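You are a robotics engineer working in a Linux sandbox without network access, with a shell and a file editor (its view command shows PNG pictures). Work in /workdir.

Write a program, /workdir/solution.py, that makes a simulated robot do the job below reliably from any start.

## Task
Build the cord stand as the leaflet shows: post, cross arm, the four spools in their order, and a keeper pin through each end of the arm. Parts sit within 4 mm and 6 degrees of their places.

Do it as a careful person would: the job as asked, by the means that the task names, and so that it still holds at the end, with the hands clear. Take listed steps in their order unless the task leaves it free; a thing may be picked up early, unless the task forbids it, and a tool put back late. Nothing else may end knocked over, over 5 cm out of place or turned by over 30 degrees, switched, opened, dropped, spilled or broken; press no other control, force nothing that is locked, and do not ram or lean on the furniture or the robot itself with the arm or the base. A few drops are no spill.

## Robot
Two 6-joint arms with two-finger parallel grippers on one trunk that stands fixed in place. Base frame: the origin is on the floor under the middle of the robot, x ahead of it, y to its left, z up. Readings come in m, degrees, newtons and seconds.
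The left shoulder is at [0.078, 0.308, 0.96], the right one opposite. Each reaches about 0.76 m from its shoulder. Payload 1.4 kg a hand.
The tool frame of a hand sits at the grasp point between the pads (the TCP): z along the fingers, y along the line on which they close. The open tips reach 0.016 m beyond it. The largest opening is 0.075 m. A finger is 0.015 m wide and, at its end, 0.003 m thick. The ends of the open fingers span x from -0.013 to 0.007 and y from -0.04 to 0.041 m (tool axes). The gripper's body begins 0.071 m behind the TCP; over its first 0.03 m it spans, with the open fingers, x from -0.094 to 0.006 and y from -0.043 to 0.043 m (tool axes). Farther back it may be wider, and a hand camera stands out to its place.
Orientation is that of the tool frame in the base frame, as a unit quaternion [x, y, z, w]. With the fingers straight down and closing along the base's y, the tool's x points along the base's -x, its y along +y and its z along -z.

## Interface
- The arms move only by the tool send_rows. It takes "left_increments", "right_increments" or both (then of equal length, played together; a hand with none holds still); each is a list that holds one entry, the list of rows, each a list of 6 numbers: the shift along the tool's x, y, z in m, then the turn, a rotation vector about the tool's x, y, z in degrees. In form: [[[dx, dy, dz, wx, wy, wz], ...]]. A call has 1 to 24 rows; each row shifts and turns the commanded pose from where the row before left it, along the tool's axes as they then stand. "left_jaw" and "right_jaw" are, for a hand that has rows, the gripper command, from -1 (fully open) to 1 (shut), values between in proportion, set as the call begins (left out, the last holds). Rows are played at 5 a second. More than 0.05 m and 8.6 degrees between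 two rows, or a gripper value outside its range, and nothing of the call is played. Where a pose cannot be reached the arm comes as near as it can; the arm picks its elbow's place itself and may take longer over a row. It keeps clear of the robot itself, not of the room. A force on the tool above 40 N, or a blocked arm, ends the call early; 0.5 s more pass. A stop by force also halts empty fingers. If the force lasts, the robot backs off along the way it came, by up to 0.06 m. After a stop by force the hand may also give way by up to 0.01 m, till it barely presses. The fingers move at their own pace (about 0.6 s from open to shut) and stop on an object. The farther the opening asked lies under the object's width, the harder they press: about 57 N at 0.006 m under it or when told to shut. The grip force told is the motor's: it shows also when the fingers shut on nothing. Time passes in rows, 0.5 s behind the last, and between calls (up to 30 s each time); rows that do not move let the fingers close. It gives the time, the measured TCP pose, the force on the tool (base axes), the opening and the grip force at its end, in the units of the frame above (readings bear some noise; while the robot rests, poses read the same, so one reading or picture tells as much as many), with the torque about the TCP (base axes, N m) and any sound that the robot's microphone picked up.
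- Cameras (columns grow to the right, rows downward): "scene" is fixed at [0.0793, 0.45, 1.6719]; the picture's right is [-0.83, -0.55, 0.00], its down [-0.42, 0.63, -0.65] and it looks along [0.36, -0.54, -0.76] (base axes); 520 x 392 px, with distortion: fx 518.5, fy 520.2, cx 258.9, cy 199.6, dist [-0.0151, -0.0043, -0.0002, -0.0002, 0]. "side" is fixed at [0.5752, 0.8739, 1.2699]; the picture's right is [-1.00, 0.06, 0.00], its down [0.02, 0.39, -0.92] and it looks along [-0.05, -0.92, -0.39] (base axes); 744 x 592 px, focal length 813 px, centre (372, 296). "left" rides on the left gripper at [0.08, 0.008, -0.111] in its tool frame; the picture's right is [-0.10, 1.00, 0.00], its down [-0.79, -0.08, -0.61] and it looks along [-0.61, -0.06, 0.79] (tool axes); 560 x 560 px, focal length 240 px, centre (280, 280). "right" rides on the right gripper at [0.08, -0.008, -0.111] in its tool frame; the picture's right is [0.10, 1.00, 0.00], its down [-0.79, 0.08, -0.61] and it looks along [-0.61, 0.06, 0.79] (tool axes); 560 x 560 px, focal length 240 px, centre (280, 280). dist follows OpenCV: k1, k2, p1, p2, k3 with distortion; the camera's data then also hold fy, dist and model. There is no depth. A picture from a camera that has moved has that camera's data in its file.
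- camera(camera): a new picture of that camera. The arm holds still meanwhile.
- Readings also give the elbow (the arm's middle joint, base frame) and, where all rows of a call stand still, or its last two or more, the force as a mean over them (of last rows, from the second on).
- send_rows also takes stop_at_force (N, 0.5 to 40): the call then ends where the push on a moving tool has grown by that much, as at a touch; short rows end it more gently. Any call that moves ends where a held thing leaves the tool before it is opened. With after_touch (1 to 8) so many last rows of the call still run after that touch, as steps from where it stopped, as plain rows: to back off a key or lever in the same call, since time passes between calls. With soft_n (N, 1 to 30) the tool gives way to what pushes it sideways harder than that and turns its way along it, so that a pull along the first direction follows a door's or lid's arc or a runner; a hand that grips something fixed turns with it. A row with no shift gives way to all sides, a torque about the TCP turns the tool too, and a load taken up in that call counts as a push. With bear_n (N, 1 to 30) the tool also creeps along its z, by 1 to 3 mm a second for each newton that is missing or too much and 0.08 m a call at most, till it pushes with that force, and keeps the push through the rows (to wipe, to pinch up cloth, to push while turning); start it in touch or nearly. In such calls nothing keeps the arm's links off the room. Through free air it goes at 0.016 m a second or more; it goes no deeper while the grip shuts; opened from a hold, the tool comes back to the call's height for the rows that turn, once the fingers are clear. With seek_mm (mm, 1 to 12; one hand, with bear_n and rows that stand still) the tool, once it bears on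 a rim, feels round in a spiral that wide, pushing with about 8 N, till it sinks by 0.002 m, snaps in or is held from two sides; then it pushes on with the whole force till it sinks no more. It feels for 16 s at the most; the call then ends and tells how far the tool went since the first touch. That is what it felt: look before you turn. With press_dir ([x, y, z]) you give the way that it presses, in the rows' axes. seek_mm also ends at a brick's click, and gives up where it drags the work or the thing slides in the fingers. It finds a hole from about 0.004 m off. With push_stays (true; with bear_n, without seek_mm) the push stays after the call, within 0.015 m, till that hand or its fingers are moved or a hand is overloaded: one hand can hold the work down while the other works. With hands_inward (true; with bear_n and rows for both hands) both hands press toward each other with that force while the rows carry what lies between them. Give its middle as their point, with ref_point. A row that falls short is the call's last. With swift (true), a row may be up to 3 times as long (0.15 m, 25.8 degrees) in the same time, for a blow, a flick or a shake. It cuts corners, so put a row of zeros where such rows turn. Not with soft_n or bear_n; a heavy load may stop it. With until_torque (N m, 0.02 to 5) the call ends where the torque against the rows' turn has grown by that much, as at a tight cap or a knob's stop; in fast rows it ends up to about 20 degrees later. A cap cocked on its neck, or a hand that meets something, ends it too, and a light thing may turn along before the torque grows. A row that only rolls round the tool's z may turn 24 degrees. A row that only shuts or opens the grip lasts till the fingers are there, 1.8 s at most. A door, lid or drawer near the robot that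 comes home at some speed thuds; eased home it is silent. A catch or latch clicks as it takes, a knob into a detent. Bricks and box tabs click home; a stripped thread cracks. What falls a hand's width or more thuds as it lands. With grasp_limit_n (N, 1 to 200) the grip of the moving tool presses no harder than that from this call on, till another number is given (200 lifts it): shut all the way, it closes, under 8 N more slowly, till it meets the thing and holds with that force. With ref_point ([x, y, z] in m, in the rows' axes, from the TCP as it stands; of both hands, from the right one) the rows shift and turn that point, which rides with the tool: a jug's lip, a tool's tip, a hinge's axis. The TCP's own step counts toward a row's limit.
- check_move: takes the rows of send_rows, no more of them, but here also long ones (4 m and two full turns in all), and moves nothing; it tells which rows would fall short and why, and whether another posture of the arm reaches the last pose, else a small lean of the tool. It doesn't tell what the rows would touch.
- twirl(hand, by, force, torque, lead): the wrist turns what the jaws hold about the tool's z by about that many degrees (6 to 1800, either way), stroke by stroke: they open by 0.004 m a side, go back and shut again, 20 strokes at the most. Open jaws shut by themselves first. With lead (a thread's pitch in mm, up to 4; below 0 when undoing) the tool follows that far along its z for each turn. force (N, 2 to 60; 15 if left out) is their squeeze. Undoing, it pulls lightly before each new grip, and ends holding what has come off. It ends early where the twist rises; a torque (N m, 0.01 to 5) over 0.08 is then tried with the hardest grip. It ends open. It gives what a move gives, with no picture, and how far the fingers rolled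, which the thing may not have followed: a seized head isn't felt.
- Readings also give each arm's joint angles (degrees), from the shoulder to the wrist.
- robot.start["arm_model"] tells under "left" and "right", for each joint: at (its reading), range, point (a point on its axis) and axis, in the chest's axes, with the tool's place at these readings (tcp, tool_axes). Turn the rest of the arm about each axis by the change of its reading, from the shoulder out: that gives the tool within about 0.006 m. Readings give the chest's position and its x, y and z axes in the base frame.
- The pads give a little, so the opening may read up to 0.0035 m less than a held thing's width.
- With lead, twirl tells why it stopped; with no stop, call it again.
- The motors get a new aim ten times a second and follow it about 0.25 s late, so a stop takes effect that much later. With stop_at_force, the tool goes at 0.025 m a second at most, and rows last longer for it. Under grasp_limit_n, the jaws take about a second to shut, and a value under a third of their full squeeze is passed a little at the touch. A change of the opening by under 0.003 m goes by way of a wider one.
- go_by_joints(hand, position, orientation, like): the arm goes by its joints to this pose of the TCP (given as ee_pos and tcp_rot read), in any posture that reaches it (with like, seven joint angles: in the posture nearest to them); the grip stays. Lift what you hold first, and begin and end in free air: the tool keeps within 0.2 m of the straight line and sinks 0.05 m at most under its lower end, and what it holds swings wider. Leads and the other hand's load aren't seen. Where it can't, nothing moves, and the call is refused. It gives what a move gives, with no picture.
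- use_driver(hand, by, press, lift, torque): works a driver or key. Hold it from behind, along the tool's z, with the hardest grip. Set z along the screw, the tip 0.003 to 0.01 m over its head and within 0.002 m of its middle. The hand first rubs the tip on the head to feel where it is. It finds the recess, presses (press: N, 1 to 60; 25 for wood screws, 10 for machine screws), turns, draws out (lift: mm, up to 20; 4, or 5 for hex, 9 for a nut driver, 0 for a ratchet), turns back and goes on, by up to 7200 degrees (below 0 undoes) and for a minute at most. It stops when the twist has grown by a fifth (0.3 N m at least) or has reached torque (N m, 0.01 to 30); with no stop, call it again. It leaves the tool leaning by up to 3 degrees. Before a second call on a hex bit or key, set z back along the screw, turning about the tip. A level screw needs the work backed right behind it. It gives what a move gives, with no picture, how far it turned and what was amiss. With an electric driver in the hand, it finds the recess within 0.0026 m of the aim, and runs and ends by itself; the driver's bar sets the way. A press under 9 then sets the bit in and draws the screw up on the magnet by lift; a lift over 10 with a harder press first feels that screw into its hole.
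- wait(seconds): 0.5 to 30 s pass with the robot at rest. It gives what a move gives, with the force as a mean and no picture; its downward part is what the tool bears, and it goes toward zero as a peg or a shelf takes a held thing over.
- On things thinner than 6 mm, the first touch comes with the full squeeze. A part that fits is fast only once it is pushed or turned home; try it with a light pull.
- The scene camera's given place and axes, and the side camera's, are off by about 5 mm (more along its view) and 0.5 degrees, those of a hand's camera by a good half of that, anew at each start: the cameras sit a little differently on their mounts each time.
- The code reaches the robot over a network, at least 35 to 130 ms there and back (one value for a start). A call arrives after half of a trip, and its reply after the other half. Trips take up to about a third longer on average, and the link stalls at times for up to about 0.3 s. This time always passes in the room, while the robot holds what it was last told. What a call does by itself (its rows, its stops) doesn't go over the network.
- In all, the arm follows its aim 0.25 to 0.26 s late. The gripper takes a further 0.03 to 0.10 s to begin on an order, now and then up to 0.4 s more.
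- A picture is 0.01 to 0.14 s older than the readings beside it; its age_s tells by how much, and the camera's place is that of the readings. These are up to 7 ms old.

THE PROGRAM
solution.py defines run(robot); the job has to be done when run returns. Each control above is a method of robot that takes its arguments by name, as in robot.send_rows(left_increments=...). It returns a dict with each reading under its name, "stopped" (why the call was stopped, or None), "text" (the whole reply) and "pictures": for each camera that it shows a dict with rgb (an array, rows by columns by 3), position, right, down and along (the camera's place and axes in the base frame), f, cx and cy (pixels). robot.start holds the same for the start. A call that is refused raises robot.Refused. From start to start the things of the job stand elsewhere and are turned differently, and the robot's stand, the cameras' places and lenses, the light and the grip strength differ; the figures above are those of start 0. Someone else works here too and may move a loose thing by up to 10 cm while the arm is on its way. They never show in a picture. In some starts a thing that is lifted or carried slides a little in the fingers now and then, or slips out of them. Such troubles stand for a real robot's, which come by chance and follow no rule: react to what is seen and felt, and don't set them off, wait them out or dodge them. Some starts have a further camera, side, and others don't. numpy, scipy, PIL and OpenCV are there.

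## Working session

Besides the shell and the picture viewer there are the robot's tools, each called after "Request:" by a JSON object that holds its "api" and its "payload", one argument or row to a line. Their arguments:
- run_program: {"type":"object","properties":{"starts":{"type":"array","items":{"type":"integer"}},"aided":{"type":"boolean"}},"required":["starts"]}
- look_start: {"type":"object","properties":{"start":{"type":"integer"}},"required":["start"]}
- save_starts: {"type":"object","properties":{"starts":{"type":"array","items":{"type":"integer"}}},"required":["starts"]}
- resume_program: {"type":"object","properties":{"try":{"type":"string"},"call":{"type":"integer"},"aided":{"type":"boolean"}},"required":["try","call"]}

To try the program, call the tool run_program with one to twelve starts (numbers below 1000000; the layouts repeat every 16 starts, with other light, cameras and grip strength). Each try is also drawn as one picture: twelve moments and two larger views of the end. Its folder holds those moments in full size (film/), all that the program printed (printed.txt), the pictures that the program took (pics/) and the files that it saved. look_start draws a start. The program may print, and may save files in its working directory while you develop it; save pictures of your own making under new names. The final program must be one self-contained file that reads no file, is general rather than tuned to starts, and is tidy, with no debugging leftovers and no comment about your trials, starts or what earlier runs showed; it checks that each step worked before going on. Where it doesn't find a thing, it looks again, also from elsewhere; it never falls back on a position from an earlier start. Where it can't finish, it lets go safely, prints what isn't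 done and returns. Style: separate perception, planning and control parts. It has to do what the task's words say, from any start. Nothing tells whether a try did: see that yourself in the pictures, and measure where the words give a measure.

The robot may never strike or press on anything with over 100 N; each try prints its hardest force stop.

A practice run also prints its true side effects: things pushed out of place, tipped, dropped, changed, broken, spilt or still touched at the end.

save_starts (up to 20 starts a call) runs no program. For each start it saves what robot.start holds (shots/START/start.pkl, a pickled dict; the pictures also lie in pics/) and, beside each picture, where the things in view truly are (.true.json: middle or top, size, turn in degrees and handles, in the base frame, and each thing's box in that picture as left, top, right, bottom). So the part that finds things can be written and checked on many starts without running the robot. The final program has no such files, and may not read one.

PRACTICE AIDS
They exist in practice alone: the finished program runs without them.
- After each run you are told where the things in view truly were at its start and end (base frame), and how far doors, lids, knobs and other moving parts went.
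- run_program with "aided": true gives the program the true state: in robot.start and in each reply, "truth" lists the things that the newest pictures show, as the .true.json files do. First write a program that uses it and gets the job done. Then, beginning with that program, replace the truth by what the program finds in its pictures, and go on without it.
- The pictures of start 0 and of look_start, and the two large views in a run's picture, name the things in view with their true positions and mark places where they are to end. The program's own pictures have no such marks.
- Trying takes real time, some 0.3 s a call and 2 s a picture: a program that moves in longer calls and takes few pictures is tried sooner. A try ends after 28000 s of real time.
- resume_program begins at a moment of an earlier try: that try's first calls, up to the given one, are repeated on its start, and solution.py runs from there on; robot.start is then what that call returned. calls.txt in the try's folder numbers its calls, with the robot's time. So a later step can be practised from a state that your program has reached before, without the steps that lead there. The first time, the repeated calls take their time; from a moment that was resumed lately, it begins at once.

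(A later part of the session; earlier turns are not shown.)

```bash
cd /workdir && ls && wc -l src/*.py && ls runs | tail -15 && cat runs/029_start183/printed.txt | tail -40
```

```text
dev
pics
runs
shots
solution.py
src
src_old1
src_old2
src_old3
src_old4
start0
v
   219 src/a_math.py
   288 src/b_shapes.py
    43 src/c_colour.py
   264 src/d_fit.py
   245 src/e_world.py
   428 src/f_eyes.py
   680 src/g_plan.py
   122 src/h_arm.py
   572 src/i_job.py
  2861 total
028_start166
028_start171
028_start172
029_start173
029_start174
029_start175
029_start176
029_start177
029_start178
029_start179
029_start180
029_start181
029_start182
029_start183
029_start184
Trying again (cross arm): stopped in row 8 (right hand): the held thing left the tool; the commanded pose is now the measured one.
Trying again (cross arm): the cross arm can't be reached.
Trying again (cross arm): the cross arm can't be reached.
Trying again (cross arm): the cross arm can't be reached.
Trying again (cross arm): the cross arm can't be reached.
Trying again (cross arm): the cross arm can't be reached.
Trying again (cross arm): the cross arm can't be reached.
Trying again (cross arm): the cross arm can't be reached.
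Trying again (cross arm): the cross arm can't be reached.
Trying again (cross arm): the cross arm can't be reached.
Trying again (cross arm): the cross arm can't be reached.
Trying again (cross arm): the cross arm can't be reached.
Giving up: the cross arm can't be reached.
Not in place: cross arm, red spool, black spool, blue spool, green spool, right keeper pin, left keeper pin.
```

```bash
cd /workdir && cat src/g_plan.py
```

```text
# ============================================================================
# PLANNING
# ============================================================================

class Seat:
    """Where a part belongs on the thing that carries it. It goes in along the seat's -z.

    Measures in mm: tip is how far the part's leading point lies before its frame, depth how far
    that point goes in, let_go how far out the part is left to drop home, slack how exactly it has
    to meet the mouth, and lift how much too high it is best brought. force (N) pushes it home.
    play is the covariance of its pose once it is in.
    """

    def __init__(self, name, parts, base, T, tip, depth, slack, play, force=0, let_go=0, lift=0):
        self.name, self.parts, self.base, self.T, self.play, self.force = name, parts, base, T, play, force
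        self.tip, self.depth, self.slack = -tip * MM * EZ, depth * MM, slack * MM
        self.let_go, self.lift = let_go * MM, lift * MM

    def goal(self, out=0.0, square=False):
        """The part's pose in the world while it is still so far out; square: with the base's play taken out."""
        base = self.base.world()
        if square and isinstance(self.base, Part):
            base = pose(self.base.seat.goal(square=True)[:3, :3], base[:3, 3])
        return base @ self.T @ shift(z=out)

    def tenant(self):
        """The part that is built in here, if any."""
        return next((part for part in self.parts if part.state == "built" and part.seat is self), None)

    def filled(self):
        """Whether a part sits in here, and all the way."""
        return self.tenant() is not None and gap(self.T, self.tenant().T)[2] < 2.5 * MM


def spool_seat(world, spool, end, rank):
    """The end is +1 for the robot's left; the rank counts the spools between this one and the hub."""
    middle = HUB_HALF + SPOOL_HALF * (1 + 2 * rank)
    T = shift(end * middle * MM, 0, ROD_HEIGHT * MM) @ turn(1, 90 * end)
    return Seat(spool.name, [spool], world.arm, T, SPOOL_HALF, ROD_END + SPOOL_HALF - middle, 1.2,
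                spread(1, 1, 1.5, 1.5, 1.5, 1), force=1, lift=0.8)


def pin_seat(world, side):
    T = shift(SIDES[side] * PIN_HOLE * MM, 0, (ROD_HEIGHT + ROD_RADIUS + HEAD_HALF) * MM)
    return Seat(side + " keeper pin", world.pins, world.arm, T, PIN_TIP, PIN_TIP - HEAD_HALF, 0.6,
                spread(0.7, 0.7, 1.5, 2, 2, 1), let_go=12)


def leaflet_seats(world):
    """The seats in the order in which the leaflet fills them."""
    red, black, blue, green = world.spools
    return [Seat("post", [world.post], world.foot, shift(z=PLATE_TOP * MM), 0, FOOT_TOP - PLATE_TOP, 0.8,
                 spread(0.3, 0.3, 0.5, 0.7, 0.7, 0.8), force=6),
            Seat("cross arm", [world.arm], world.post, shift(z=POST_SHOULDER * MM) @ turn(2, 90), 0,
                 POST_TOP - POST_SHOULDER, 1.0, spread(1, 1, 0.7, 1, 1.3, 2), force=6),
            spool_seat(world, red, -1, 0), spool_seat(world, black, 1, 0),
            spool_seat(world, blue, -1, 1), spool_seat(world, green, 1, 1),
            pin_seat(world, "right"), pin_seat(world, "left")]


def levelled(kind, T):
    """A round part's pose, spun so that its y is level."""
    return T @ pose(spin(2, np.arctan2(T[2, 1], T[2, 0]))) if kind.round and abs(T[2, 2]) < 0.9 else T


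def nearest_twin(kind, T, like):
    """The pose that looks the same as T and is turned least from like."""
    twins = T @ kind.twins
    T = twins[np.einsum("kij,ij->k", twins[:, :3, :3], like[:3, :3]).argmax()]
    return T @ pose(spin(2, gap(T, like)[5])) if kind.round else T


# ----------------------------------------------------------------------------
# Grips
# ----------------------------------------------------------------------------

def finger_probes(opening):
    return np.vstack([FINGER_SHAPES[k].probes + k * opening / 2 * EY for k in (1, -1)])


HAND_PROBES = np.vstack([PALM.probes, CAMERA.probes])
HAND_CORNERS = np.vstack([PALM.corners, CAMERA.corners])


class Grips:
    """Poses of the tool in a part's frame, with their widths and costs. Some serve only to carry."""

    def __init__(self, kind):
        rows = [(frame @ turn(1, 180 + tilt) @ pose(p=-np.array(pad) * MM), width * MM, cost, fits)
                for frame, tilt, pad, width, cost, fits in getattr(self, "_" + kind.name)()]
        rows = [row for row in rows if self._clear(kind.shape, *row[:2])]
        self.T, self.width, self.cost, self.fits = (np.array(column) for column in zip(*rows))

    def with_one_more(self, T, width):
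        more = copy.copy(self)
        more.T, more.width = np.vstack([self.T, T[None]]), np.append(self.width, width)
        more.cost, more.fits = np.append(self.cost, 0), np.append(self.fits, True)
        return more

    @staticmethod
    def _clear(shape, T, width):
        return (shape.distance(apply(T, finger_probes(width + 6 * MM))).min() > 0.5 * MM
                and shape.distance(apply(T, HAND_PROBES)).min() > 10 * MM)

    @staticmethod
    def _post():
        for height, tilt in itertools.product((72, 90), range(-120, 121, 15)):
            yield shift(z=height * MM), tilt, (-2, 0, 0), 2 * POST_HALF, abs(tilt) / 150, True

    @staticmethod
    def _arm():
        for roll, tilt in itertools.product((0, 90, 180, 270), range(-45, 46, 15)):
            width = HUB_TOP if roll % 180 else 2 * HUB_HALF
            yield shift(z=20 * MM) @ turn(0, roll), tilt, (-2, 0, 2), width, abs(tilt) / 150, roll == 0
        for x, roll, tilt in itertools.product((-36, 36), range(0, 360, 15), (-30, -15, 0, 15, 30)):
            frame = shift(x * MM, 0, ROD_HEIGHT * MM) @ turn(0, roll)
            yield frame, tilt, (-1, 0, 5), 2 * ROD_RADIUS, 1.5, True

    @staticmethod
    def _spool():
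        """By the cord, at the edge of reach with the fingertips; or, only to carry it, by both end faces."""
        for tilt in range(0, 180, 10):
            yield np.eye(4), tilt, (-3.5, 0, 2), 2 * CORD_RADIUS, abs(tilt - 90) / 120, True
        for tilt, (short, cost) in itertools.product(range(45, 136, 15), ((9, 2), (15.5, 6))):
            yield np.eye(4), tilt, (0, 0, short), 2 * CORD_RADIUS, cost + abs(tilt - 90) / 120, short < 10
        for x, short, cost in ((-2, -4, 0.5), (-2, 14, 1.5), (0, 24, 3)):
            yield turn(0, 90), 0, (x, 0, short), 2 * SPOOL_HALF, cost, False

    @staticmethod
    def _pin():
        """By the head, or by the shaft. If the pin lies, the pads reach only a little past its axis."""
        tip, _, half_width, _ = FINGER[-1]
        for tilt in range(0, 360, 10):
            yield np.eye(4), tilt, (0, 0, 6), 2 * HEAD_RADIUS, 0.0, True
            along, across = np.cos(tilt * DEG), np.sin(tilt * DEG)
            for up, past, cost in ((0, 5, 0.2), (3, 5, 0.5), (-20, 4, 2.5)) if abs(across) > 0.6 else ():
                end = np.array([(half_width * abs(along) - past) * np.sign(across), 0,
                                up - 1.3 * half_width * abs(across) * along])
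                width = 2 * (HEAD_RADIUS if up >= 0 else SHAFT_RADIUS)
                yield pose(p=end * MM), tilt, (0, 0, tip), width, cost + along ** 2, up >= 0


# ----------------------------------------------------------------------------
# Room to move
# ----------------------------------------------------------------------------

TRUNK = Node(np.eye(4), None, block_shape((-200, 163, 420, 780, 918)))
WIDEST = 0.075
FLOOR_EASE = 4.5


def clearances(points, obstacles, floor_ease=1.0, limit=0.025):
    """For each list of points, the least distance to the obstacles."""
    flat = points.reshape(-1, 3)
    each = [thing.shape.distance(apply(inv(thing.world()), flat), limit, floor_ease) for thing in obstacles]
    return np.min(each, 0).reshape(points.shape[:-1]).min(-1)


def clearance(points, obstacles, floor_ease=1.0):
    return clearances(points, obstacles, floor_ease).min()


class Space:
    """The room that some obstacles leave to one arm; ease is added to the clearances."""

    def __init__(self, body, obstacles, ease=0.0):
        self.body, self.model, self.obstacles, self.ease = body, body.model, obstacles, ease

    def joints(self, poses):
        """The joint angles for tool poses, or None if one of them is out of reach."""
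        q = self.model.ik(poses)
        return q if self.model.margin(q).min() > 2.5 * DEG else None

    def arm_room(self, q):
        """For each posture, the least clearance of the links, the palm and the camera, whose shapes are rough."""
        _, fore, wrist, tool = self.model.frames(q)
        points = np.concatenate([apply(fore, LINKS[1].probes), apply(wrist, LINKS[2].probes),
                                 apply(tool, HAND_PROBES)], -2)
        return clearances(points, self.obstacles) - 8 * MM + 2 * self.ease

    def finger_room(self, poses, opening):
        """Least clearance of the fingers, which may come nearer to a floor than to other things."""
        return clearance(apply(poses, finger_probes(opening)), self.obstacles, FLOOR_EASE) + self.ease

    def room(self, q):
        """For each posture, the least clearance of the whole arm and of what it holds."""
        points, held = finger_probes(self.body.opening), self.body.held
        if held is not None:
            points = np.vstack([points, apply(held.T, held.shape.probes)])
        return np.minimum(self.arm_room(q), clearances(apply(self.model.fk(q), points), self.obstacles))

    def raised(self, q, height):
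        """A posture so much higher, drawn back toward the shoulder if need be."""
        T = self.model.fk(q)
        inward = unit((self.body.chain.base - T[:3, 3]) * (1, 1, 0))
        for back in (0, 0.3, 0.7, 1.2):
            higher = self.joints(moved(T, height * (EZ + back * inward)))
            if higher is not None:
                return higher
        return q


class PathSearch:
    """Free paths from an arm's present posture to a goal. Near both ends, less room will do."""

    LEVERS = np.array([0.35, 0.45, 0.35, 0.25, 0.18, 0.1])

    def __init__(self, space, goal):
        self.space, self.model, self.ends = space, space.model, np.array([space.body.q, goal])
        self.places, self.rooms = self.model.fk(self.ends)[:, :3, 3], space.room(self.ends)
        self.margin, self.widening = min(self.model.margin(self.ends[0]) - 0.1 * DEG, 0), 0.12

    def _between(self, a, b):
        """Postures on the way from a to b, about 15 mm apart for the hand."""
        x = gap(*self.model.fk(np.array([a, b])))
        count = int(max((norm(x[:3]) + 0.12 * norm(x[3:])) / 0.015, np.abs(b - a).max() / (4 * DEG))) + 2
        return np.linspace(a, b, count)

    def _advance(self, a, b):
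        """The posture b if the way there from a is free, else one well before the obstacle."""
        path = self._between(a, b)
        for k in range(1, len(path), 6):
            some = path[k:k + 6]
            away = norm(self.model.fk(some)[:, None, :3, 3] - self.places)
            need = np.minimum((self.rooms - 2 * MM + self.widening * away).min(1), 12 * MM)
            barred = (self.model.margin(some) < self.margin) | (self.space.room(some) < need)
            if barred.any():
                return path[max(k + barred.argmax() - 2, 0)]
        return b

    def _free(self, a, b):
        return self._advance(a, b) is b

    def _through(self, stops):
        return np.vstack([self._between(a, b)[1:] for a, b in zip(stops, stops[1:])])

    def overhead(self):
        """Postures that lead up, across and down, no higher than need be; None if that doesn't work."""
        rises = [[(height, top) for height in (0, 0.04, 0.09, 0.15, 0.22)
                  if self._free(end, top := self.space.raised(end, height))] for end in self.ends]
        for (_, first), (_, last) in sorted(itertools.product(*rises), key=lambda pair: pair[0][0] + pair[1][0]):
            if self._free(first, last):
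                return self._through([self.ends[0], first, last, self.ends[1]])
        return None

    def _grow(self, tree, aim):
        """Extend a tree, a list of branches, toward a posture; returns the branch that gets nearest."""
        branch = min(tree, key=lambda branch: norm((branch[-1] - aim) * self.LEVERS))
        reached = self._advance(branch[-1], aim)
        if norm(reached - branch[-1]) > 0:
            tree.append(branch := branch + [reached])
        return branch

    def roundabout(self):
        """Postures found by growing random trees from both ends until they meet; None if they don't."""
        random, trees, self.widening = np.random.default_rng(2), [[[end]] for end in self.ends], 0.06
        for k in range(600):
            own, other = trees[k % 2], trees[1 - k % 2]
            step = random.normal(0, random.choice((0.015, 0.04, 0.08)), 6) / self.LEVERS
            branch = self._grow(own, own[random.integers(len(own))][-1] + step)
            meeting = self._grow(other, branch[-1])
            if meeting[-1] is branch[-1]:
                rest = (branch + meeting[-2::-1])[::-1 if k % 2 else 1]
                stops = [rest.pop(0)]
                while rest:
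                    skip = next((n for n in range(len(rest) - 1, 0, -1) if self._free(stops[-1], rest[n])), 0)
                    stops, rest = stops + [rest[skip]], rest[skip + 1:]
                return self._through(stops)
        return None


def strain(margin):
    """The cost of working near a joint's limit."""
    return np.where(margin > 3 * DEG, np.maximum(1 - margin / (20 * DEG), 0) ** 2 * 2, np.inf)


def crowding(room, least, plenty, price=3):
    """The cost of a small clearance."""
    return np.inf if room < least else price * max((plenty - room) / (plenty - least), 0) ** 2


class Visit:
    """How the open hand gets to and from a tool pose: the way it backs off, and its opening."""

    def __init__(self, tool, away, opening, cost):
        self.tool, self.away, self.opening, self.cost = tool, away, opening, cost


class Leg:
    """One carry of a part by one hand, to a resting place or to its seat."""

    def __init__(self, body, width, take, give, source, target, final, cost):
        self.body, self.width, self.take, self.give = body, width, take, give
        self.source, self.target, self.final, self.cost = source, target, final, cost


STAND_OFF, LIFT, HOVER, GRAZE = 0.055, 0.045, 0.012, 0.3 * MM


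def visit_part(space, tool, width, part):
    """The best way for the open hand to and from a part (a node) that it grips at this pose."""
    best = Visit(tool, ORIGIN, width, np.inf)
    for up in (0, 0.5, 2):
        away = unit(up * EZ - tool[:3, 2]) * STAND_OFF
        poses = moved(tool, np.linspace(0, 1, 8)[:, None] * away)
        q = space.joints(poses)
        if q is None or best.cost < 0.1 * up:
            continue
        room = Space(space.body, space.obstacles + [part], space.ease).arm_room(q[::2]).min()
        cost = crowding(room, 0, 12 * MM) + 0.1 * up
        for spare, price in ((20 * MM, 0), (13 * MM, 0.3), (8 * MM, 1.0), (5 * MM, 2.0)):
            if cost + price < best.cost:
< truncated lines 315-399 >
...0

    def _guess(self, place, obstacles):
        """For each hand, grip and twin: the cost by reach and by room at the gripping pose alone."""
        tools = place @ self.part.kind.twins @ self.grips.T[:, None]
        costs = np.full((len(self.bodies),) + tools.shape[:2], np.inf)
        some = tools[..., 2, 2] < 0.35
        for hand, body in enumerate(self.bodies):
            costs[hand][some] = strain(body.model.margin(body.model.ik(tools[some])))
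            costs[hand] += self.planner.wariness(body, tools)
        for width in np.unique(self.grips.width):
            some = (costs.min(0) < np.inf) & (self.grips.width == width)[:, None]
            if some.any():
                fingers = np.vstack([FINGER_SHAPES[k].corners + k * (width / 2 + 2.5 * MM) * EY for k in (1, -1)])
                tight = clearances(apply(tools[some], fingers), obstacles, FLOOR_EASE, 5 * MM) < GRAZE - self.ease
                tight |= clearances(apply(tools[some], HAND_CORNERS), obstacles, 1.0, 10 * MM) < 8 * MM - 2 * self.ease
                costs[:, some] += np.where(tight, np.inf, 0)
        return costs

    def _add_resting_places(self):
        places = self.planner.resting_places(self.part, self.obstacles[2])
        floors = self.planner.world.furniture()
        self.costs = np.stack(list(self.costs) + [self._guess(T, floors) for T in places])
        self.places += places

    def _work_out(self, place, hand, grip, twin):
        node = Node(self.places[place] @ self.part.kind.twins[twin], None, self.part.shape)
        space = Space(self.bodies[hand], self.obstacles[min(place, 2)], self.ease)
        arguments = space, node.T @ self.grips.T[grip], self.grips.width[grip], node
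        visit = visit_seat(*arguments, self.seat) if place == 1 else visit_rest(*arguments)
        self.visits[place, hand, grip, twin] = visit
        self.costs[place, hand, grip, twin] += visit.cost
        return visit.cost

    def cost_to_take(self):
        """The least cost of taking the part from where it lies, whatever is to follow."""
        while True:
            costs = self.costs[0] + self.grips.cost[:, None]
            key = (0, *np.unravel_index(costs.argmin(), costs.shape))
            if key in self.visits or costs.min() == np.inf:
                return costs.min()
            self._work_out(*key)

    def _cheapest(self, stops):
        """The cost of the best way by present costs, and its visits as (place, hand, grip, twin)."""
        least = self.costs.min(3).reshape(len(self.places), -1)
        carry = np.tile(self.grips.cost, len(self.bodies))
        ahead, choices = least[1] + carry, []
        for _ in range(stops):
            onward = least[2:] + ahead
            through = least[2:] + onward.min(1, keepdims=True)
            choices.append((through.argmin(0), onward.argmin(1)))
            ahead = through.min(0) + carry + self.STOP_COST
        holds, route = [(least[0] + ahead).argmin()], [0]
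        for where, onward in reversed(choices):
            route.append(2 + where[holds[-1]])
            holds.append(onward[route[-1] - 2])
        route.append(1)
        keys = [(place, *divmod(hold, len(self.grips.cost)))
                for k, hold in enumerate(holds) for place in route[k:k + 2]]
        return (least[0] + ahead).min(), [(*key, self.costs[key].argmin()) for key in keys]

    def first_leg(self, stops=(0, 1, 2)):
        """The first leg of the best way with one of these numbers of stops, or None."""
        best, bound = None, np.inf
        for count in stops:
            if bound <= self.STOP_COST * count + 0.5 or self.costs[:2].min((1, 2, 3)).max() == np.inf:
                break
            if count and len(self.places) == 2:
                self._add_resting_places()
            for _ in range(1500 if len(self.places) > 2 or not count else 0):
                total, keys = self._cheapest(count)
                fresh = sorted((key for key in keys if key not in self.visits), key=lambda key: key[0] > 1)
                if total >= bound:
                    break
                if not fresh:
                    best, bound = self._leg(*keys[:2], total), total
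                    break
                for key in fresh:
                    if self._work_out(*key) > 0.5:
                        break
        return best

    def _leg(self, take, give, cost):
        twins = self.part.kind.twins
        place, hand, grip, twin = give
        return Leg(self.bodies[hand], self.grips.width[grip], self.visits[take], self.visits[give],
                   self.places[0] @ twins[take[3]], self.places[place] @ twins[twin], place == 1, cost)


class Planner:
    """Chooses hands, grips, resting places and viewpoints."""

    # Ways to watch an insertion: the distance, how far aside it shows in the picture, and the price of that.
    WATCHING = ((0.21, 0, 0), (0.26, 0, 0.5), (0.33, 0, 1.2), (0.26, 0.6, 2.5), (0.26, -0.6, 2.5),
                (0.33, 0.6, 3.2), (0.33, -0.6, 3.2), (0.42, 0, 4), (0.42, 0.6, 4.5), (0.42, -0.6, 4.5))

    def __init__(self, world, bodies):
        self.world, self.bodies, self.seats = world, bodies, leaflet_seats(world)
        self.grips = {part.kind.name: Grips(part.kind) for part in world.parts[:3] + world.pins[:1]}
        self.setbacks = {body: [] for body in bodies.values()}

    @contextlib.contextmanager
    def trying(self, body, visit):
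        """If something goes wrong within this, the visit and those like it cost more from then on."""
        try:
            yield
        except Trouble as trouble:
            self.setbacks[body].append((visit.tool, 0.6 if isinstance(trouble, Changed) else 2.5))
            raise

    def wariness(self, body, tools):
        """The cost of tool poses for being like those at which something went wrong."""
        return sum(cost * np.exp(-(norm(tools[..., 3] - T[:, 3]) / 0.03) ** 2
                                 - ((tools - T)[..., :3] ** 2).sum((-1, -2)) / 2 / (25 * DEG) ** 2)
                   for T, cost in self.setbacks[body])

    def obstacles(self, *but):
        """What stands on and around the table."""
        things = [thing for thing in self.world.things(*but) if thing not in self.world.with_state("held")]
        return things + [TRUNK, self.world.wall] + [self.world.leaflet] * (self.world.leaflet is not None)

    def space(self, body):
        """The room that is there just now, with the other arm where it stands."""
        other = self.other(body)
        return Space(body, self.obstacles() + other.berth(other.q) + [other.held] * (other.held is not None))

    def path(self, body, goal):
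        """Postures that lead an arm to a goal, clear of everything; None if there is no way."""
        if np.isnan(goal).any():
            return None
        search = PathSearch(self.space(body), goal)
        path = search.overhead()
        note("   roundabout") if path is None else None
        return search.roundabout() if path is None else path

    def parking(self, body):
        """The tool's pose for an arm that is out of the way, beside the board."""
        sign, wall = SIDES[body.side], self.world.board.T[1, 3] - BOARD_TO_WALL * MM
        return shift(0.28, max(0.49 * sign, wall + 0.17), 1.0) @ turn(2, 15 * sign) @ turn(1, 180)

    def other(self, body):
        return next(b for b in self.bodies.values() if b is not body)

    @contextlib.contextmanager
    def _foreseeing(self, seat):
        """Within this, the stand is built up to a seat. Gives the obstacles as they are at present."""
        saved = [(part, part.T, part.parent, part.state) for part in self.world.parts]
        present = {thing: thing for thing in self.obstacles()}
        for earlier in self.seats[:self.seats.index(seat)]:
            part = earlier.parts[0]
            if len(earlier.parts) == 1 and part.state == "loose":
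                present[part] = Node(part.T, None, part.shape)
                part.T, part.parent, part.state = earlier.T, earlier.base, "built"
        try:
            yield present
        finally:
            for part, *before in saved:
                part.T, part.parent, part.state = before

    def way(self, part, seat, stops=(0, 1, 2)):
        """The next leg for a part whose turn it is, or None."""
        obstacles = self.obstacles(part)
        return WaySearch(self, part, seat, obstacles, obstacles).first_leg(stops)

    def way_home(self, part, seat):
        """A leg for a part that is only part of the way in: the hand stays as it has gripped. Or None."""
        rest = copy.copy(seat)
        rest.depth = gap(seat.T, part.T)[2] - HOVER
        leg = self.way(part, rest, (0,))
        if leg is not None:
            leg.target, leg.give = nearest_twin(part.kind, seat.goal(), leg.source), leg.take
        return leg

    def seat_for(self, part):
        return next(seat for seat in self.seats if part in seat.parts and seat.tenant() is None)

    def way_aside(self, part):
        """A leg to a resting place for a part whose turn is yet to come, or None."""
        seat = self.seat_for(part)
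        with self._foreseeing(seat) as present:
            now = [node for thing, node in present.items() if thing is not part]
            return WaySearch(self, part, seat, now, self.obstacles(part)).first_leg((1, 2))

    def best_moved_before(self, part, seat):
        """Whether a part is hard to take in its turn, and easier before this seat is filled than ever after."""
        own, costs = self.seat_for(part), []
        for stage in reversed(self.seats[self.seats.index(seat):self.seats.index(own) + 1]):
            with self._foreseeing(stage):
                costs.append(WaySearch(self, part, own, *[self.obstacles(part)] * 2).cost_to_take())
            if costs[0] < 3.2:
                return False
        note("   ease", part.name, np.array(costs))
        return costs[-1] < min(costs[0] - 1.5, min(costs[:-1], default=0) - 0.2)

    def stroke(self, part):
        """How shut fingertips can roll a spool nearer that lies far out; None if they can't."""
        centre, axis = part.centre(), part.T[:3, 2]
        if part not in self.world.spools or abs(axis[2]) > 0.3:
            return None
        options, obstacles = [], self.obstacles(part)
        for body in self.bodies.values():
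            outward = (centre - body.chain.base) * (1, 1, 0)
            stroke = Stroke(body, centre, axis, unit(outward))
            rolled = apply(moved(part.T, stroke.roll + 2 * MM * EZ), part.shape.probes)
            if norm(outward) > 0.6 and clearance(rolled, obstacles) > 0:
                options.append((stroke.choose_posture(Space(body, obstacles)), stroke))
        cost, stroke = min(options, key=lambda option: option[0], default=(np.inf, None))
        return stroke if cost < np.inf else None

    def resting_places(self, part, obstacles):
        """Free, level places on the board and the poses in which the part can be left there."""
        world, random, places = self.world, np.random.default_rng(3), []
        others = [thing for thing in obstacles if thing not in (world.table, world.board)]
        choices = list(itertools.product((-0.09, -0.03, 0.03, 0.085), np.arange(-0.30, 0.31, 0.04),
                                         part.kind.rests[:part.kind.steady], range(0, 360, 30)))
        random.shuffle(choices)
        for x, y, rest, yaw in sorted(choices, key=lambda c: abs(c[1]) * random.uniform()):
            T = world.board.T @ shift(x, y) @ turn(2, yaw) @ rest.T
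            points = apply(T, part.shape.probes)
            wider = points + 8 * MM * unit(points - points.mean(0))
            if np.abs(world.ground(wider) - world.board.T[2, 3]).max() < 1 * MM:
                T = world.set_down(T, part.shape)
                if clearance(apply(T, part.shape.probes), others) > 24 * MM:
                    places.append(T)
            if len(places) == 60:
                break
        return places

    def viewpoint(self, body, points, distance, dislike, keep_off=(), limit=np.inf, aside=0.0):
        """A posture from which the hand's camera sees some points, and its cost; (None, inf) if there is none.

        dislike gives the costs of lines of sight, which have to stay under the limit. keep_off are
        further obstacles, which hide nothing. aside is how far right of the picture's middle the points
        are to show, in focal lengths.
        """
        aim = unit(body.mount[:3, :3] @ (aside, -0.33, 1))
        tools = pose(spin(2, np.arange(0, 360, 15)[:, None, None] * DEG)
                     @ spin(1, np.arange(102, 226, 12)[:, None] * DEG)
                     @ spin(2, np.arange(-90, 91, 30) * DEG)).reshape(-1, 4, 4)
        sights = tools[:, :3, :3] @ aim
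        eyes = np.mean(points, 0) - distance * sights
        q = body.model.ik(moved(tools, eyes - apply(tools, body.mount[:3, 3])))
        costs = strain(body.model.margin(q)) + dislike(sights) + 0.15 * np.nan_to_num(norm(q - body.q))
        screens = self.obstacles() + self.other(body).pieces()
        space = Space(body, self.space(body).obstacles + list(keep_off))
        no_path = []
        for k in np.argsort(costs)[:400]:
            if costs[k] >= limit or len(no_path) > 2:
                break
            to = points - eyes[k]
            if (all(norm(q[k] - tried) > 0.7 for tried in no_path)
                    and (cast(screens, eyes[k], unit(to))[0] > norm(to) - 0.012).all()
                    and space.room(q[k]) > 10 * MM):
                if PathSearch(self.space(body), q[k]).overhead() is not None:
                    return q[k], costs[k]
                no_path.append(q[k])
        return None, np.inf

    def watchpoint(self, body, holder, postures, points, axis):
        """Where a free hand can watch an insertion across the sight of the holder, who takes these postures.

        The plain board or table should lie behind what is watched.
        """
        own = unit(np.cross(axis, points[0] - holder.eye.world()[:3, 3]))
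        swept = [piece for q in postures for piece in holder.berth(q)]
        board = self.world.board.T

        def dislike(sights):
            behind = points[0] + sights * (points[0, 2] - board[2, 3]) / np.maximum(-sights[:, 2:], 0.01)
            beyond = np.abs(apply(inv(board), behind)[:, :2]) - np.array(BOARD_HALF) * MM
            return (5 * (1 - norm(np.cross(own, np.cross(axis, sights)))) + 2 * (sights[:, 2] + 0.55) ** 2
                    + np.clip(beyond.max(1) / 0.08, 0, 1.2))

        best, least = None, np.inf
        for distance, aside, price in self.WATCHING:
            if least > price + 0.5:
                q, cost = self.viewpoint(body, points, distance, dislike, swept, least - price, aside)
                best, least = (best, least) if q is None else (q, cost + price)
                note("   watch from", distance, aside, cost) if q is not None and price > 2 else None
        note("   watch cost", least)
        return best
```

```bash
cd /workdir && sed -n 310,402p src/g_plan.py
```

```text
            continue
        room = Space(space.body, space.obstacles + [part], space.ease).arm_room(q[::2]).min()
        cost = crowding(room, 0, 12 * MM) + 0.1 * up
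        for spare, price in ((20 * MM, 0), (13 * MM, 0.3), (8 * MM, 1.0), (5 * MM, 2.0)):
            if cost + price < best.cost:
                total = cost + price + crowding(space.finger_room(poses, width + spare), GRAZE, 6 * MM, 6)
                if total < best.cost:
                    best = Visit(tool, away, width + spare, total)
    return best


def visit_rest(space, tool, width, part):
    """Taking a part from where it lies, or putting it there."""
    poses = moved(tool, np.linspace(0, LIFT, 5)[:, None] * EZ)
    q = space.joints(poses)
    if q is None or space.finger_room(poses, width) < GRAZE or space.arm_room(q[::2]).min() < 0:
        return Visit(tool, ORIGIN, width, np.inf)
    return visit_part(space, tool, width, part)


def visit_seat(space, tool, width, part, seat):
    """Putting a part into its seat."""
    poses = moved(tool, np.linspace(seat.let_go, seat.depth + HOVER, 12)[:, None] * seat.goal()[:3, 2])
    q = space.joints(poses)
    cost = np.inf if q is None else crowding(space.finger_room(poses, width), 1 * MM, 4 * MM)
    if cost < np.inf:
        cost += crowding(space.arm_room(q).min(), 2 * MM, 15 * MM) + strain(space.model.margin(q).min())
    if cost == np.inf:
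        return Visit(tool, ORIGIN, width, np.inf)
    visit = visit_part(space, poses[0], width, part)
    visit.cost += cost
    return visit


class Stroke:
    """Shut fingertips come down on the cord of a lying spool and ride over it, so that it rolls."""

    ARC = np.linspace(45, -5, 6)[:, None] * DEG
    PRESS, RISE = 10 * MM, 0.03

    def __init__(self, body, centre, axis, outward):
        way = unit(np.cross(axis, EZ))
        way *= -np.sign(way @ outward)
        rolls = FLANGE_RADIUS * MM * (self.ARC[0] - self.ARC) * way
        tips = (centre - 12 * MM * (axis @ outward) * axis + rolls
                + (CORD_RADIUS * MM - self.PRESS) * (np.cos(self.ARC) * EZ - np.sin(self.ARC) * way))
        self.tips = np.vstack([tips[0] + self.RISE * EZ, tips, tips[-1] + self.RISE * EZ])
        self.body, self.roll, self.heading, self.poses = body, rolls[-1], np.arctan2(outward[1], outward[0]), None

    def choose_posture(self, space):
        """Turn the hand so that it reaches and has room; returns the cost of that."""
        length, _, half_width, thickness = np.array(FINGER[-1]) * MM
        least = np.inf
        for swing, pitch, roll in itertools.product(range(-48, 49, 12), range(15, 51, 5), range(-90, 91, 30)):
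            R = spin(2, self.heading + swing * DEG) @ spin(1, (90 + pitch) * DEG) @ spin(2, roll * DEG)
            poses = pose(R, self.tips - length * R[:, 2] + np.abs(R[2, :2]) @ (half_width, thickness) * EZ)
            q = space.joints(poses)
            cost = np.inf if q is None else strain(space.model.margin(q).min()) + (50 - pitch) / 60
            if cost < least and space.finger_room(poses, 0) > 3 * MM:
                cost += crowding(space.arm_room(q).min(), 2 * MM, 15 * MM)
                least, self.poses = (cost, poses) if cost < least else (least, self.poses)
        return least


class WaySearch:
    """The cheapest way of a part to its seat, over places, hands and grips.

    Place 0 is where the part lies, place 1 its seat, and the rest are places to put it down
    between two legs. Costs are guessed for all choices and worked out only along the best way.
    now are the obstacles at present, later those when the part's turn has come.
    """

    STOP_COST = 3.0

    def __init__(self, planner, part, seat, now, later):
        self.planner, self.part, self.seat = planner, part, seat
        self.obstacles = (now, later, now + [thing for thing in later if thing not in now])
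        self.bodies, self.grips = list(planner.bodies.values()), planner.grips[part.kind.name]
        self.places, self.visits, self.ease = [levelled(part.kind, part.world()), seat.goal()], {}, 0.0
        for hand, body in enumerate(self.bodies):
            if body.held is part:
                self.visits[0, hand, len(self.grips.T), 0] = Visit(body.tool.T, ORIGIN, body.opening, 0.0)
                self.grips, self.ease = self.grips.with_one_more(inv(part.T), body.opening + 1 * MM), 1.5 * MM
        into_seat = self._guess(seat.goal(seat.let_go), later)
        into_seat[:, ~self.grips.fits] = np.inf
        if self.visits and not part.kind.round:
            into_seat += 0.3 * norm(gap(self.places[0], self.places[1] @ part.kind.twins)[:, 3:])
        self.costs = np.stack([self._guess(self.places[0], now) + (np.inf if self.visits else 0), into_seat])
        for key in self.visits:
            self.costs[key] = 0

    def _guess(self, place, obstacles):
        """For each hand, grip and twin: the cost by reach and by room at the gripping pose alone."""
```

```bash
cd /workdir && cat src/i_job.py | sed -n 1,300p
```

```text
# ----------------------------------------------------------------------------
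# Both arms: moving about, looking, taking and putting down
# ----------------------------------------------------------------------------

# Points of the board's left half to look at (m), each with a line of sight.
FIRST_SIGHTS = (((0.0, 0.27), (0.35, 0.1, -1)), ((0.03, 0.08), (0.5, -0.45, -1)), ((0.08, 0.2), (0.8, -0.1, -1)))
MORE_SIGHTS = (((-0.15, 0.12), (0, -0.3, -1)), ((-0.12, 0.4), (0, 0.3, -1)), ((0.18, 0.05), (0.8, -0.6, -1)),
               ((0.18, 0.35), (0.8, 0.3, -1)), ((-0.04, 0.05), (0.4, -1, -0.6)), ((0.0, 0.5), (0.3, 0.5, -1)))
EMPTY = 1.2 * MM


class Crew:
    """The two arms with their cameras."""

    def __init__(self, robot):
        self.world = World()
        self.bodies = {side: Body(robot.start, side) for side in SIDES}
        self.arms = {body: Arm(robot, body, self.bodies) for body in self.bodies.values()}
        self.eyes = Eyes(robot, self.world, self.bodies)
        self.planner = Planner(self.world, self.bodies)
        self.last_view = None

    def go(self, body, q):
        """Bring an arm to a posture by a free path."""
        path = self.planner.path(body, q)
        if path is None:
            raise Trouble(f"no free path for the {body.side} arm")
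        self.arms[body].follow(path)

    def park(self, body):
        T = self.planner.parking(body)
        if norm(body.tool.T[:3, 3] - T[:3, 3]) > 0.04:
            self.go(body, body.model.ik(T))

    def widen(self, body, opening):
        if opening > body.opening + 2 * MM:
            self.arms[body].jaws(opening)

    def narrow(self, body, opening):
        """Bring the empty fingers together; if something is seen or felt between them, only after parking."""
        arm, before, space = self.arms[body], body.opening, self.planner.space(body)
        if opening > before - 2 * MM:
            return
        if min(space.finger_room(body.tool.T, between) for between in np.linspace(opening, before, 9)) > 5 * MM:
            arm.jaws(opening)
            if body.squeeze < 3 or body.opening < EMPTY:
                return
            arm.jaws(before)
        note("narrow after parking", body.squeeze)
        self.park(body)
        arm.jaws(opening)

    def make_way(self, body):
        """Park the other arm; if this one bars its path, this one goes first."""
        try:
            self.park(self.planner.other(body))
        except Trouble:
            self.park(body)
            self.park(self.planner.other(body))

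    def rise(self, body):
        """Lift a hand above whatever may lie on the table unseen."""
        height = self.world.board.T[2, 3] + 0.12 - body.tool.T[2, 3]
        if height > 0.02:
            with contextlib.suppress(Trouble):
                self.go(body, self.planner.space(body).raised(body.q, height))

    def look(self, body):
        """A placed picture from a hand; what it shows of the loose parts is taken in."""
        view = self.eyes.look(body.side) or self.eyes.look(body.side)
        if view is None:
            raise Trouble(f"the {body.side} camera's picture could not be placed")
        self.eyes.review(view)
        self.last_view = view
        return view

    def look_at(self, body, point, wish, distance=0.38):
        """A placed picture of a point, about along a wished line of sight; None if the hand can't get one."""
        with contextlib.suppress(Trouble):
            self.make_way(body)
            q, _ = self.planner.viewpoint(body, np.array([point + 0.03 * EZ]), distance,
                                          lambda sights: 4 * norm(sights - unit(wish)) ** 2)
            if q is not None:
                self.go(body, q)
                return self.look(body)
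        return None

    def tour(self, sights):
        """Pictures of the whole table, each half by its own hand."""
        for side, sign in SIDES.items():
            for (x, y), wish in sights:
                point = apply(self.world.board.T, (x, y * sign, -0.03))
                yield self.look_at(self.bodies[side], point, np.array(wish) * (1, sign, 1))

    def survey(self):
        """Find the board and the parts; the pictures also teach each arm where it truly is."""
        world = self.world
        views = self.eyes.find_board(False) or self.eyes.find_board(True)
        if not views:
            raise Trouble("the board was not found")
        Finder(world, views).find(world.post)
        views += self.tour(FIRST_SIGHTS)
        world.post.state = "lost"
        finder = Finder(world, [view for view in views if view is not None])
        world.leaflet = finder.leaflet()
        for part in world.parts:
            finder.find(part)

    def _more_views(self, part):
        """Ever more pictures in which a lost part may show, the cheapest first."""
        yield [self.last_view]
        for body in self.arms:
            self.rise(body)
        yield [self.eyes.look(name) for name in self.eyes.fixed]
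        if part.cov is not None:
            point = part.centre()
            point[2] = min(point[2], self.world.board.T[2, 3] + 0.07)
            for body in sorted(self.arms, key=lambda body: norm(body.chain.base - point)):
                outward = unit((point - body.chain.base) * (1, 1, 0))
                for swing in (0, 50, -50):
                    sight = spin(2, swing * DEG) @ outward * (0.5 + abs(swing) / 100) - EZ
                    yield [self.look_at(body, point, sight, 0.3)]
        for view in self.tour(FIRST_SIGHTS + MORE_SIGHTS):
            yield [view]

    def search(self, part):
        """Look for a lost part from one place after another. True if it was found."""
        views = []
        for more in self._more_views(part):
            more = [view for view in more if view is not None]
            views = views[-3:] + more
            if more and (part.seat and self.eyes.find_in_seat(more, part) or Finder(self.world, views).find(part)):
                return True
        return False

    def notice_drops(self):
        """A hand whose fingers now shut on nothing has lost its part."""
        for body, arm in self.arms.items():
            if body.held is not None:
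                with contextlib.suppress(Trouble):
                    arm.jaws(0)
                if body.opening < EMPTY:
                    body.held.hang_on(None)
                    body.held.state, body.held, self.last_view = "lost", None, None

    def grip(self, part, leg):
        """Bring the open fingers round a loose part, correcting by sight, and shut them."""
        body, arm, kind = leg.body, self.arms[leg.body], part.kind
        tool, away = leg.take.tool, leg.take.away
        grip = inv(leg.source) @ tool
        nearby = [other for other in self.world.with_state("loose") if norm(other.centre() - part.centre()) < 0.2]
        self.make_way(body)
        self.narrow(body, leg.take.opening)
        self.go(body, body.model.ik(moved(tool, away)))
        self.widen(body, leg.take.opening)
        for share in (0.4, 0.0):
            self.look(body)
            if any(other.state == "lost" for other in nearby):
                raise Changed("a part has been moved")
            tool = nearest_twin(kind, part.T, leg.source) @ grip
            change = gap(leg.take.tool, tool)
            if norm(change[:3]) > 6 * MM or norm(change[3:]) > 8 * DEG:
                raise Changed(f"the {part.name} lies otherwise than planned")
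            arm.reach(moved(tool, share * away), 1.5 * MM if share else 1 * MM, 10 * MM * EZ)
        off = gap(body.tool.T, tool) * (1, 0, 1, 0, 1, 0)
        arm.jaws(0)
        self.last_view = None
        if abs(body.opening - leg.width) > 5.5 * MM or body.opening < EMPTY:
            arm.jaws(leg.take.opening)
            arm.straight(moved(tool, away), touching=True)
            self.look(body)
            raise Trouble(f"the fingers missed the {part.name}")
        part.T, part.state, body.held = nudge(np.eye(4), off) @ inv(grip), "held", part
        part.parent, part.cov = body.tool, grip_doubt(kind, part.T, 1.3, 2.5)

    def take(self, part, leg):
        """Grip a loose part and lift it."""
        body = leg.body
        with self.planner.trying(body, leg.take):
            self.grip(part, leg)
        self.arms[body].straight(body.model.fk(self.planner.space(body).raised(body.q, LIFT)), touching=True)

    def roll_nearer(self, part, stroke):
        """Roll a far spool toward the robot; it then has to be found anew."""
        body, centre = stroke.body, part.centre()
        self.make_way(body)
        self.narrow(body, 0)
        self.go(body, body.model.ik(stroke.poses[0]))
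        with contextlib.suppress(Trouble):
            self.look(body)
        if part.state == "lost" or norm(part.centre() - centre) > 10 * MM:
            raise Changed(f"the {part.name} lies otherwise than planned")
        poses = moved(stroke.poses, part.centre() - centre)
        self.arms[body].reach(poses[0], 2 * MM, tries=2)
        part.state, self.last_view = "lost", None
        self.arms[body].follow(body.model.ik(poses[1:]), 3 * MM, touching=True)

    def release(self, body, visit):
        """Open the fingers and back off; the part counts as loose where it was let go."""
        part, arm = body.held, self.arms[body]
        arm.jaws(min(visit.opening, WIDEST))
        part.hang_on(None)
        part.state, body.held, self.last_view = "loose", None, None
        part.cov = loose_doubt(part.kind, part.T, 1.5, 3)
        with contextlib.suppress(Trouble):
            arm.straight(moved(body.tool.T, visit.away), touching=True)

    def put_down(self, part, leg):
        """Leave the held part at a resting place."""
        body, arm = leg.body, self.arms[leg.body]
        self.make_way(body)
        self.go(body, body.model.ik(moved(leg.give.tool, 0.035 * EZ)))
        self.eyes.measure([self.look(body)], part)
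        tool = nearest_twin(part.kind, leg.target, leg.give.tool @ part.T) @ inv(part.T)
        change = gap(leg.give.tool, tool)
        if norm(change[:3]) > 6 * MM or norm(change[3:]) > 8 * DEG:
            raise Changed(f"the {part.name} has slid in the fingers")
        arm.reach(moved(tool, 4 * MM * EZ), 1.5 * MM)
        arm.straight(moved(tool, -1 * MM * EZ), touching=True)
        self.release(body, leg.give)
        part.seat = None
        self.look(body)

    def abandon(self, body):
        """Set the held part down just as it hangs in the hand: on a free spot, or else right below."""
        part, arm, world = body.held, self.arms[body], self.world
        points = np.vstack([apply(part.T, part.shape.probes), finger_probes(body.opening), HAND_PROBES])
        spots = [apply(T, part.shape.centre) for T in self.planner.resting_places(part, self.planner.obstacles())]
        for spot in sorted(spots, key=lambda spot: norm(spot - part.centre()))[:15] + [part.centre()]:
            tool = moved(body.tool.T, spot - part.centre())
            tool = moved(tool, (world.ground(apply(tool, points)) - apply(tool, points)[:, 2]).max() * EZ)
            with contextlib.suppress(Trouble):
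                self.go(body, body.model.ik(moved(tool, 0.035 * EZ)))
                arm.straight(tool, touching=True)
                break
        self.release(body, Visit(body.tool.T, STAND_OFF * EZ, body.opening + 15 * MM, 0))
        part.state, part.seat = "lost", None


# ----------------------------------------------------------------------------
# Fitting one part
# ----------------------------------------------------------------------------

class Fitting:
    """Brings a held part into its seat while the other hand's camera watches from the side."""

    def __init__(self, crew, part, leg, seat):
        self.crew, self.part, self.leg, self.seat = crew, part, leg, seat
        self.body, self.arm, self.watcher = leg.body, crew.arms[leg.body], None
        self.twin = inv(seat.goal()) @ leg.target
        self.axis = seat.goal()[:3, 2]

    def tool_at(self, out, square=False):
        """The tool's pose with the part so far out of its seat."""
        return moved(self.seat.goal(out, square), self.seat.lift * EZ) @ self.twin @ inv(self.part.T)

    def tip(self):
        """The part's leading point, in the tool frame."""
        return apply(self.part.T @ inv(self.twin), self.seat.tip)

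    def miss(self):
        """How far the leading point is from its place: to the side, and out."""
        miss = (apply(self.body.tool.T, self.tip()) - apply(self.tool_at(0), self.tip())) @ self.seat.goal()[:3, :3]
        return norm(miss[:2]), miss[2]

    def views(self):
        """New pictures, and whether they agree with where the thing that carries the seat is taken to be."""
        views = []
        for body in filter(None, (self.body, self.watcher)):
            with contextlib.suppress(Trouble):
                views.append(self.crew.look(body))
        if not views or self.seat.base not in self.crew.world.parts:
            return views, bool(views)
        share = self.crew.eyes.measure(views, self.seat.base)
        return views, share is None or share >= FITS

    def inspect(self):
        """Measure the seat and the held part. True if the pictures agree with both."""
        views, seen = self.views()
        share = self.crew.eyes.measure(views, self.part) if views else 0
        note("   miss", (apply(self.body.tool.T, self.tip()) - apply(self.tool_at(0), self.tip())) @ self.seat.goal()[:3, :3] / MM, gap(self.tool_at(0), self.body.tool.T)[3:] / DEG, seen, share, "base", gap(self.seat.base.seat.T, self.seat.base.T) / POSE_UNITS if isinstance(self.seat.base, Part) else "")
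        return seen and (share is None or share >= FITS)

    def post_watcher(self):
        crew, seat, other = self.crew, self.seat, self.crew.planner.other(self.body)
        home = self.tool_at(seat.let_go)
        tools = [self.tool_at(seat.depth), self.tool_at(seat.depth / 2), home, moved(home, self.leg.give.away)]
        postures = [q for q in self.body.model.ik(np.array(tools)) if not np.isnan(q).any()]
        points = np.array([apply(seat.goal(seat.depth + out), seat.tip) for out in (0.003, 0.015)])
        q = crew.planner.watchpoint(other, self.body, postures, points, self.axis)
        if q is not None:
            with contextlib.suppress(Trouble):
                crew.go(other, q)
                self.watcher = other
        note("watcher", q is not None, self.watcher is not None)

    def check_room(self):
        """The part may have slid in the fingers; the hand must still fit where it has to go."""
```

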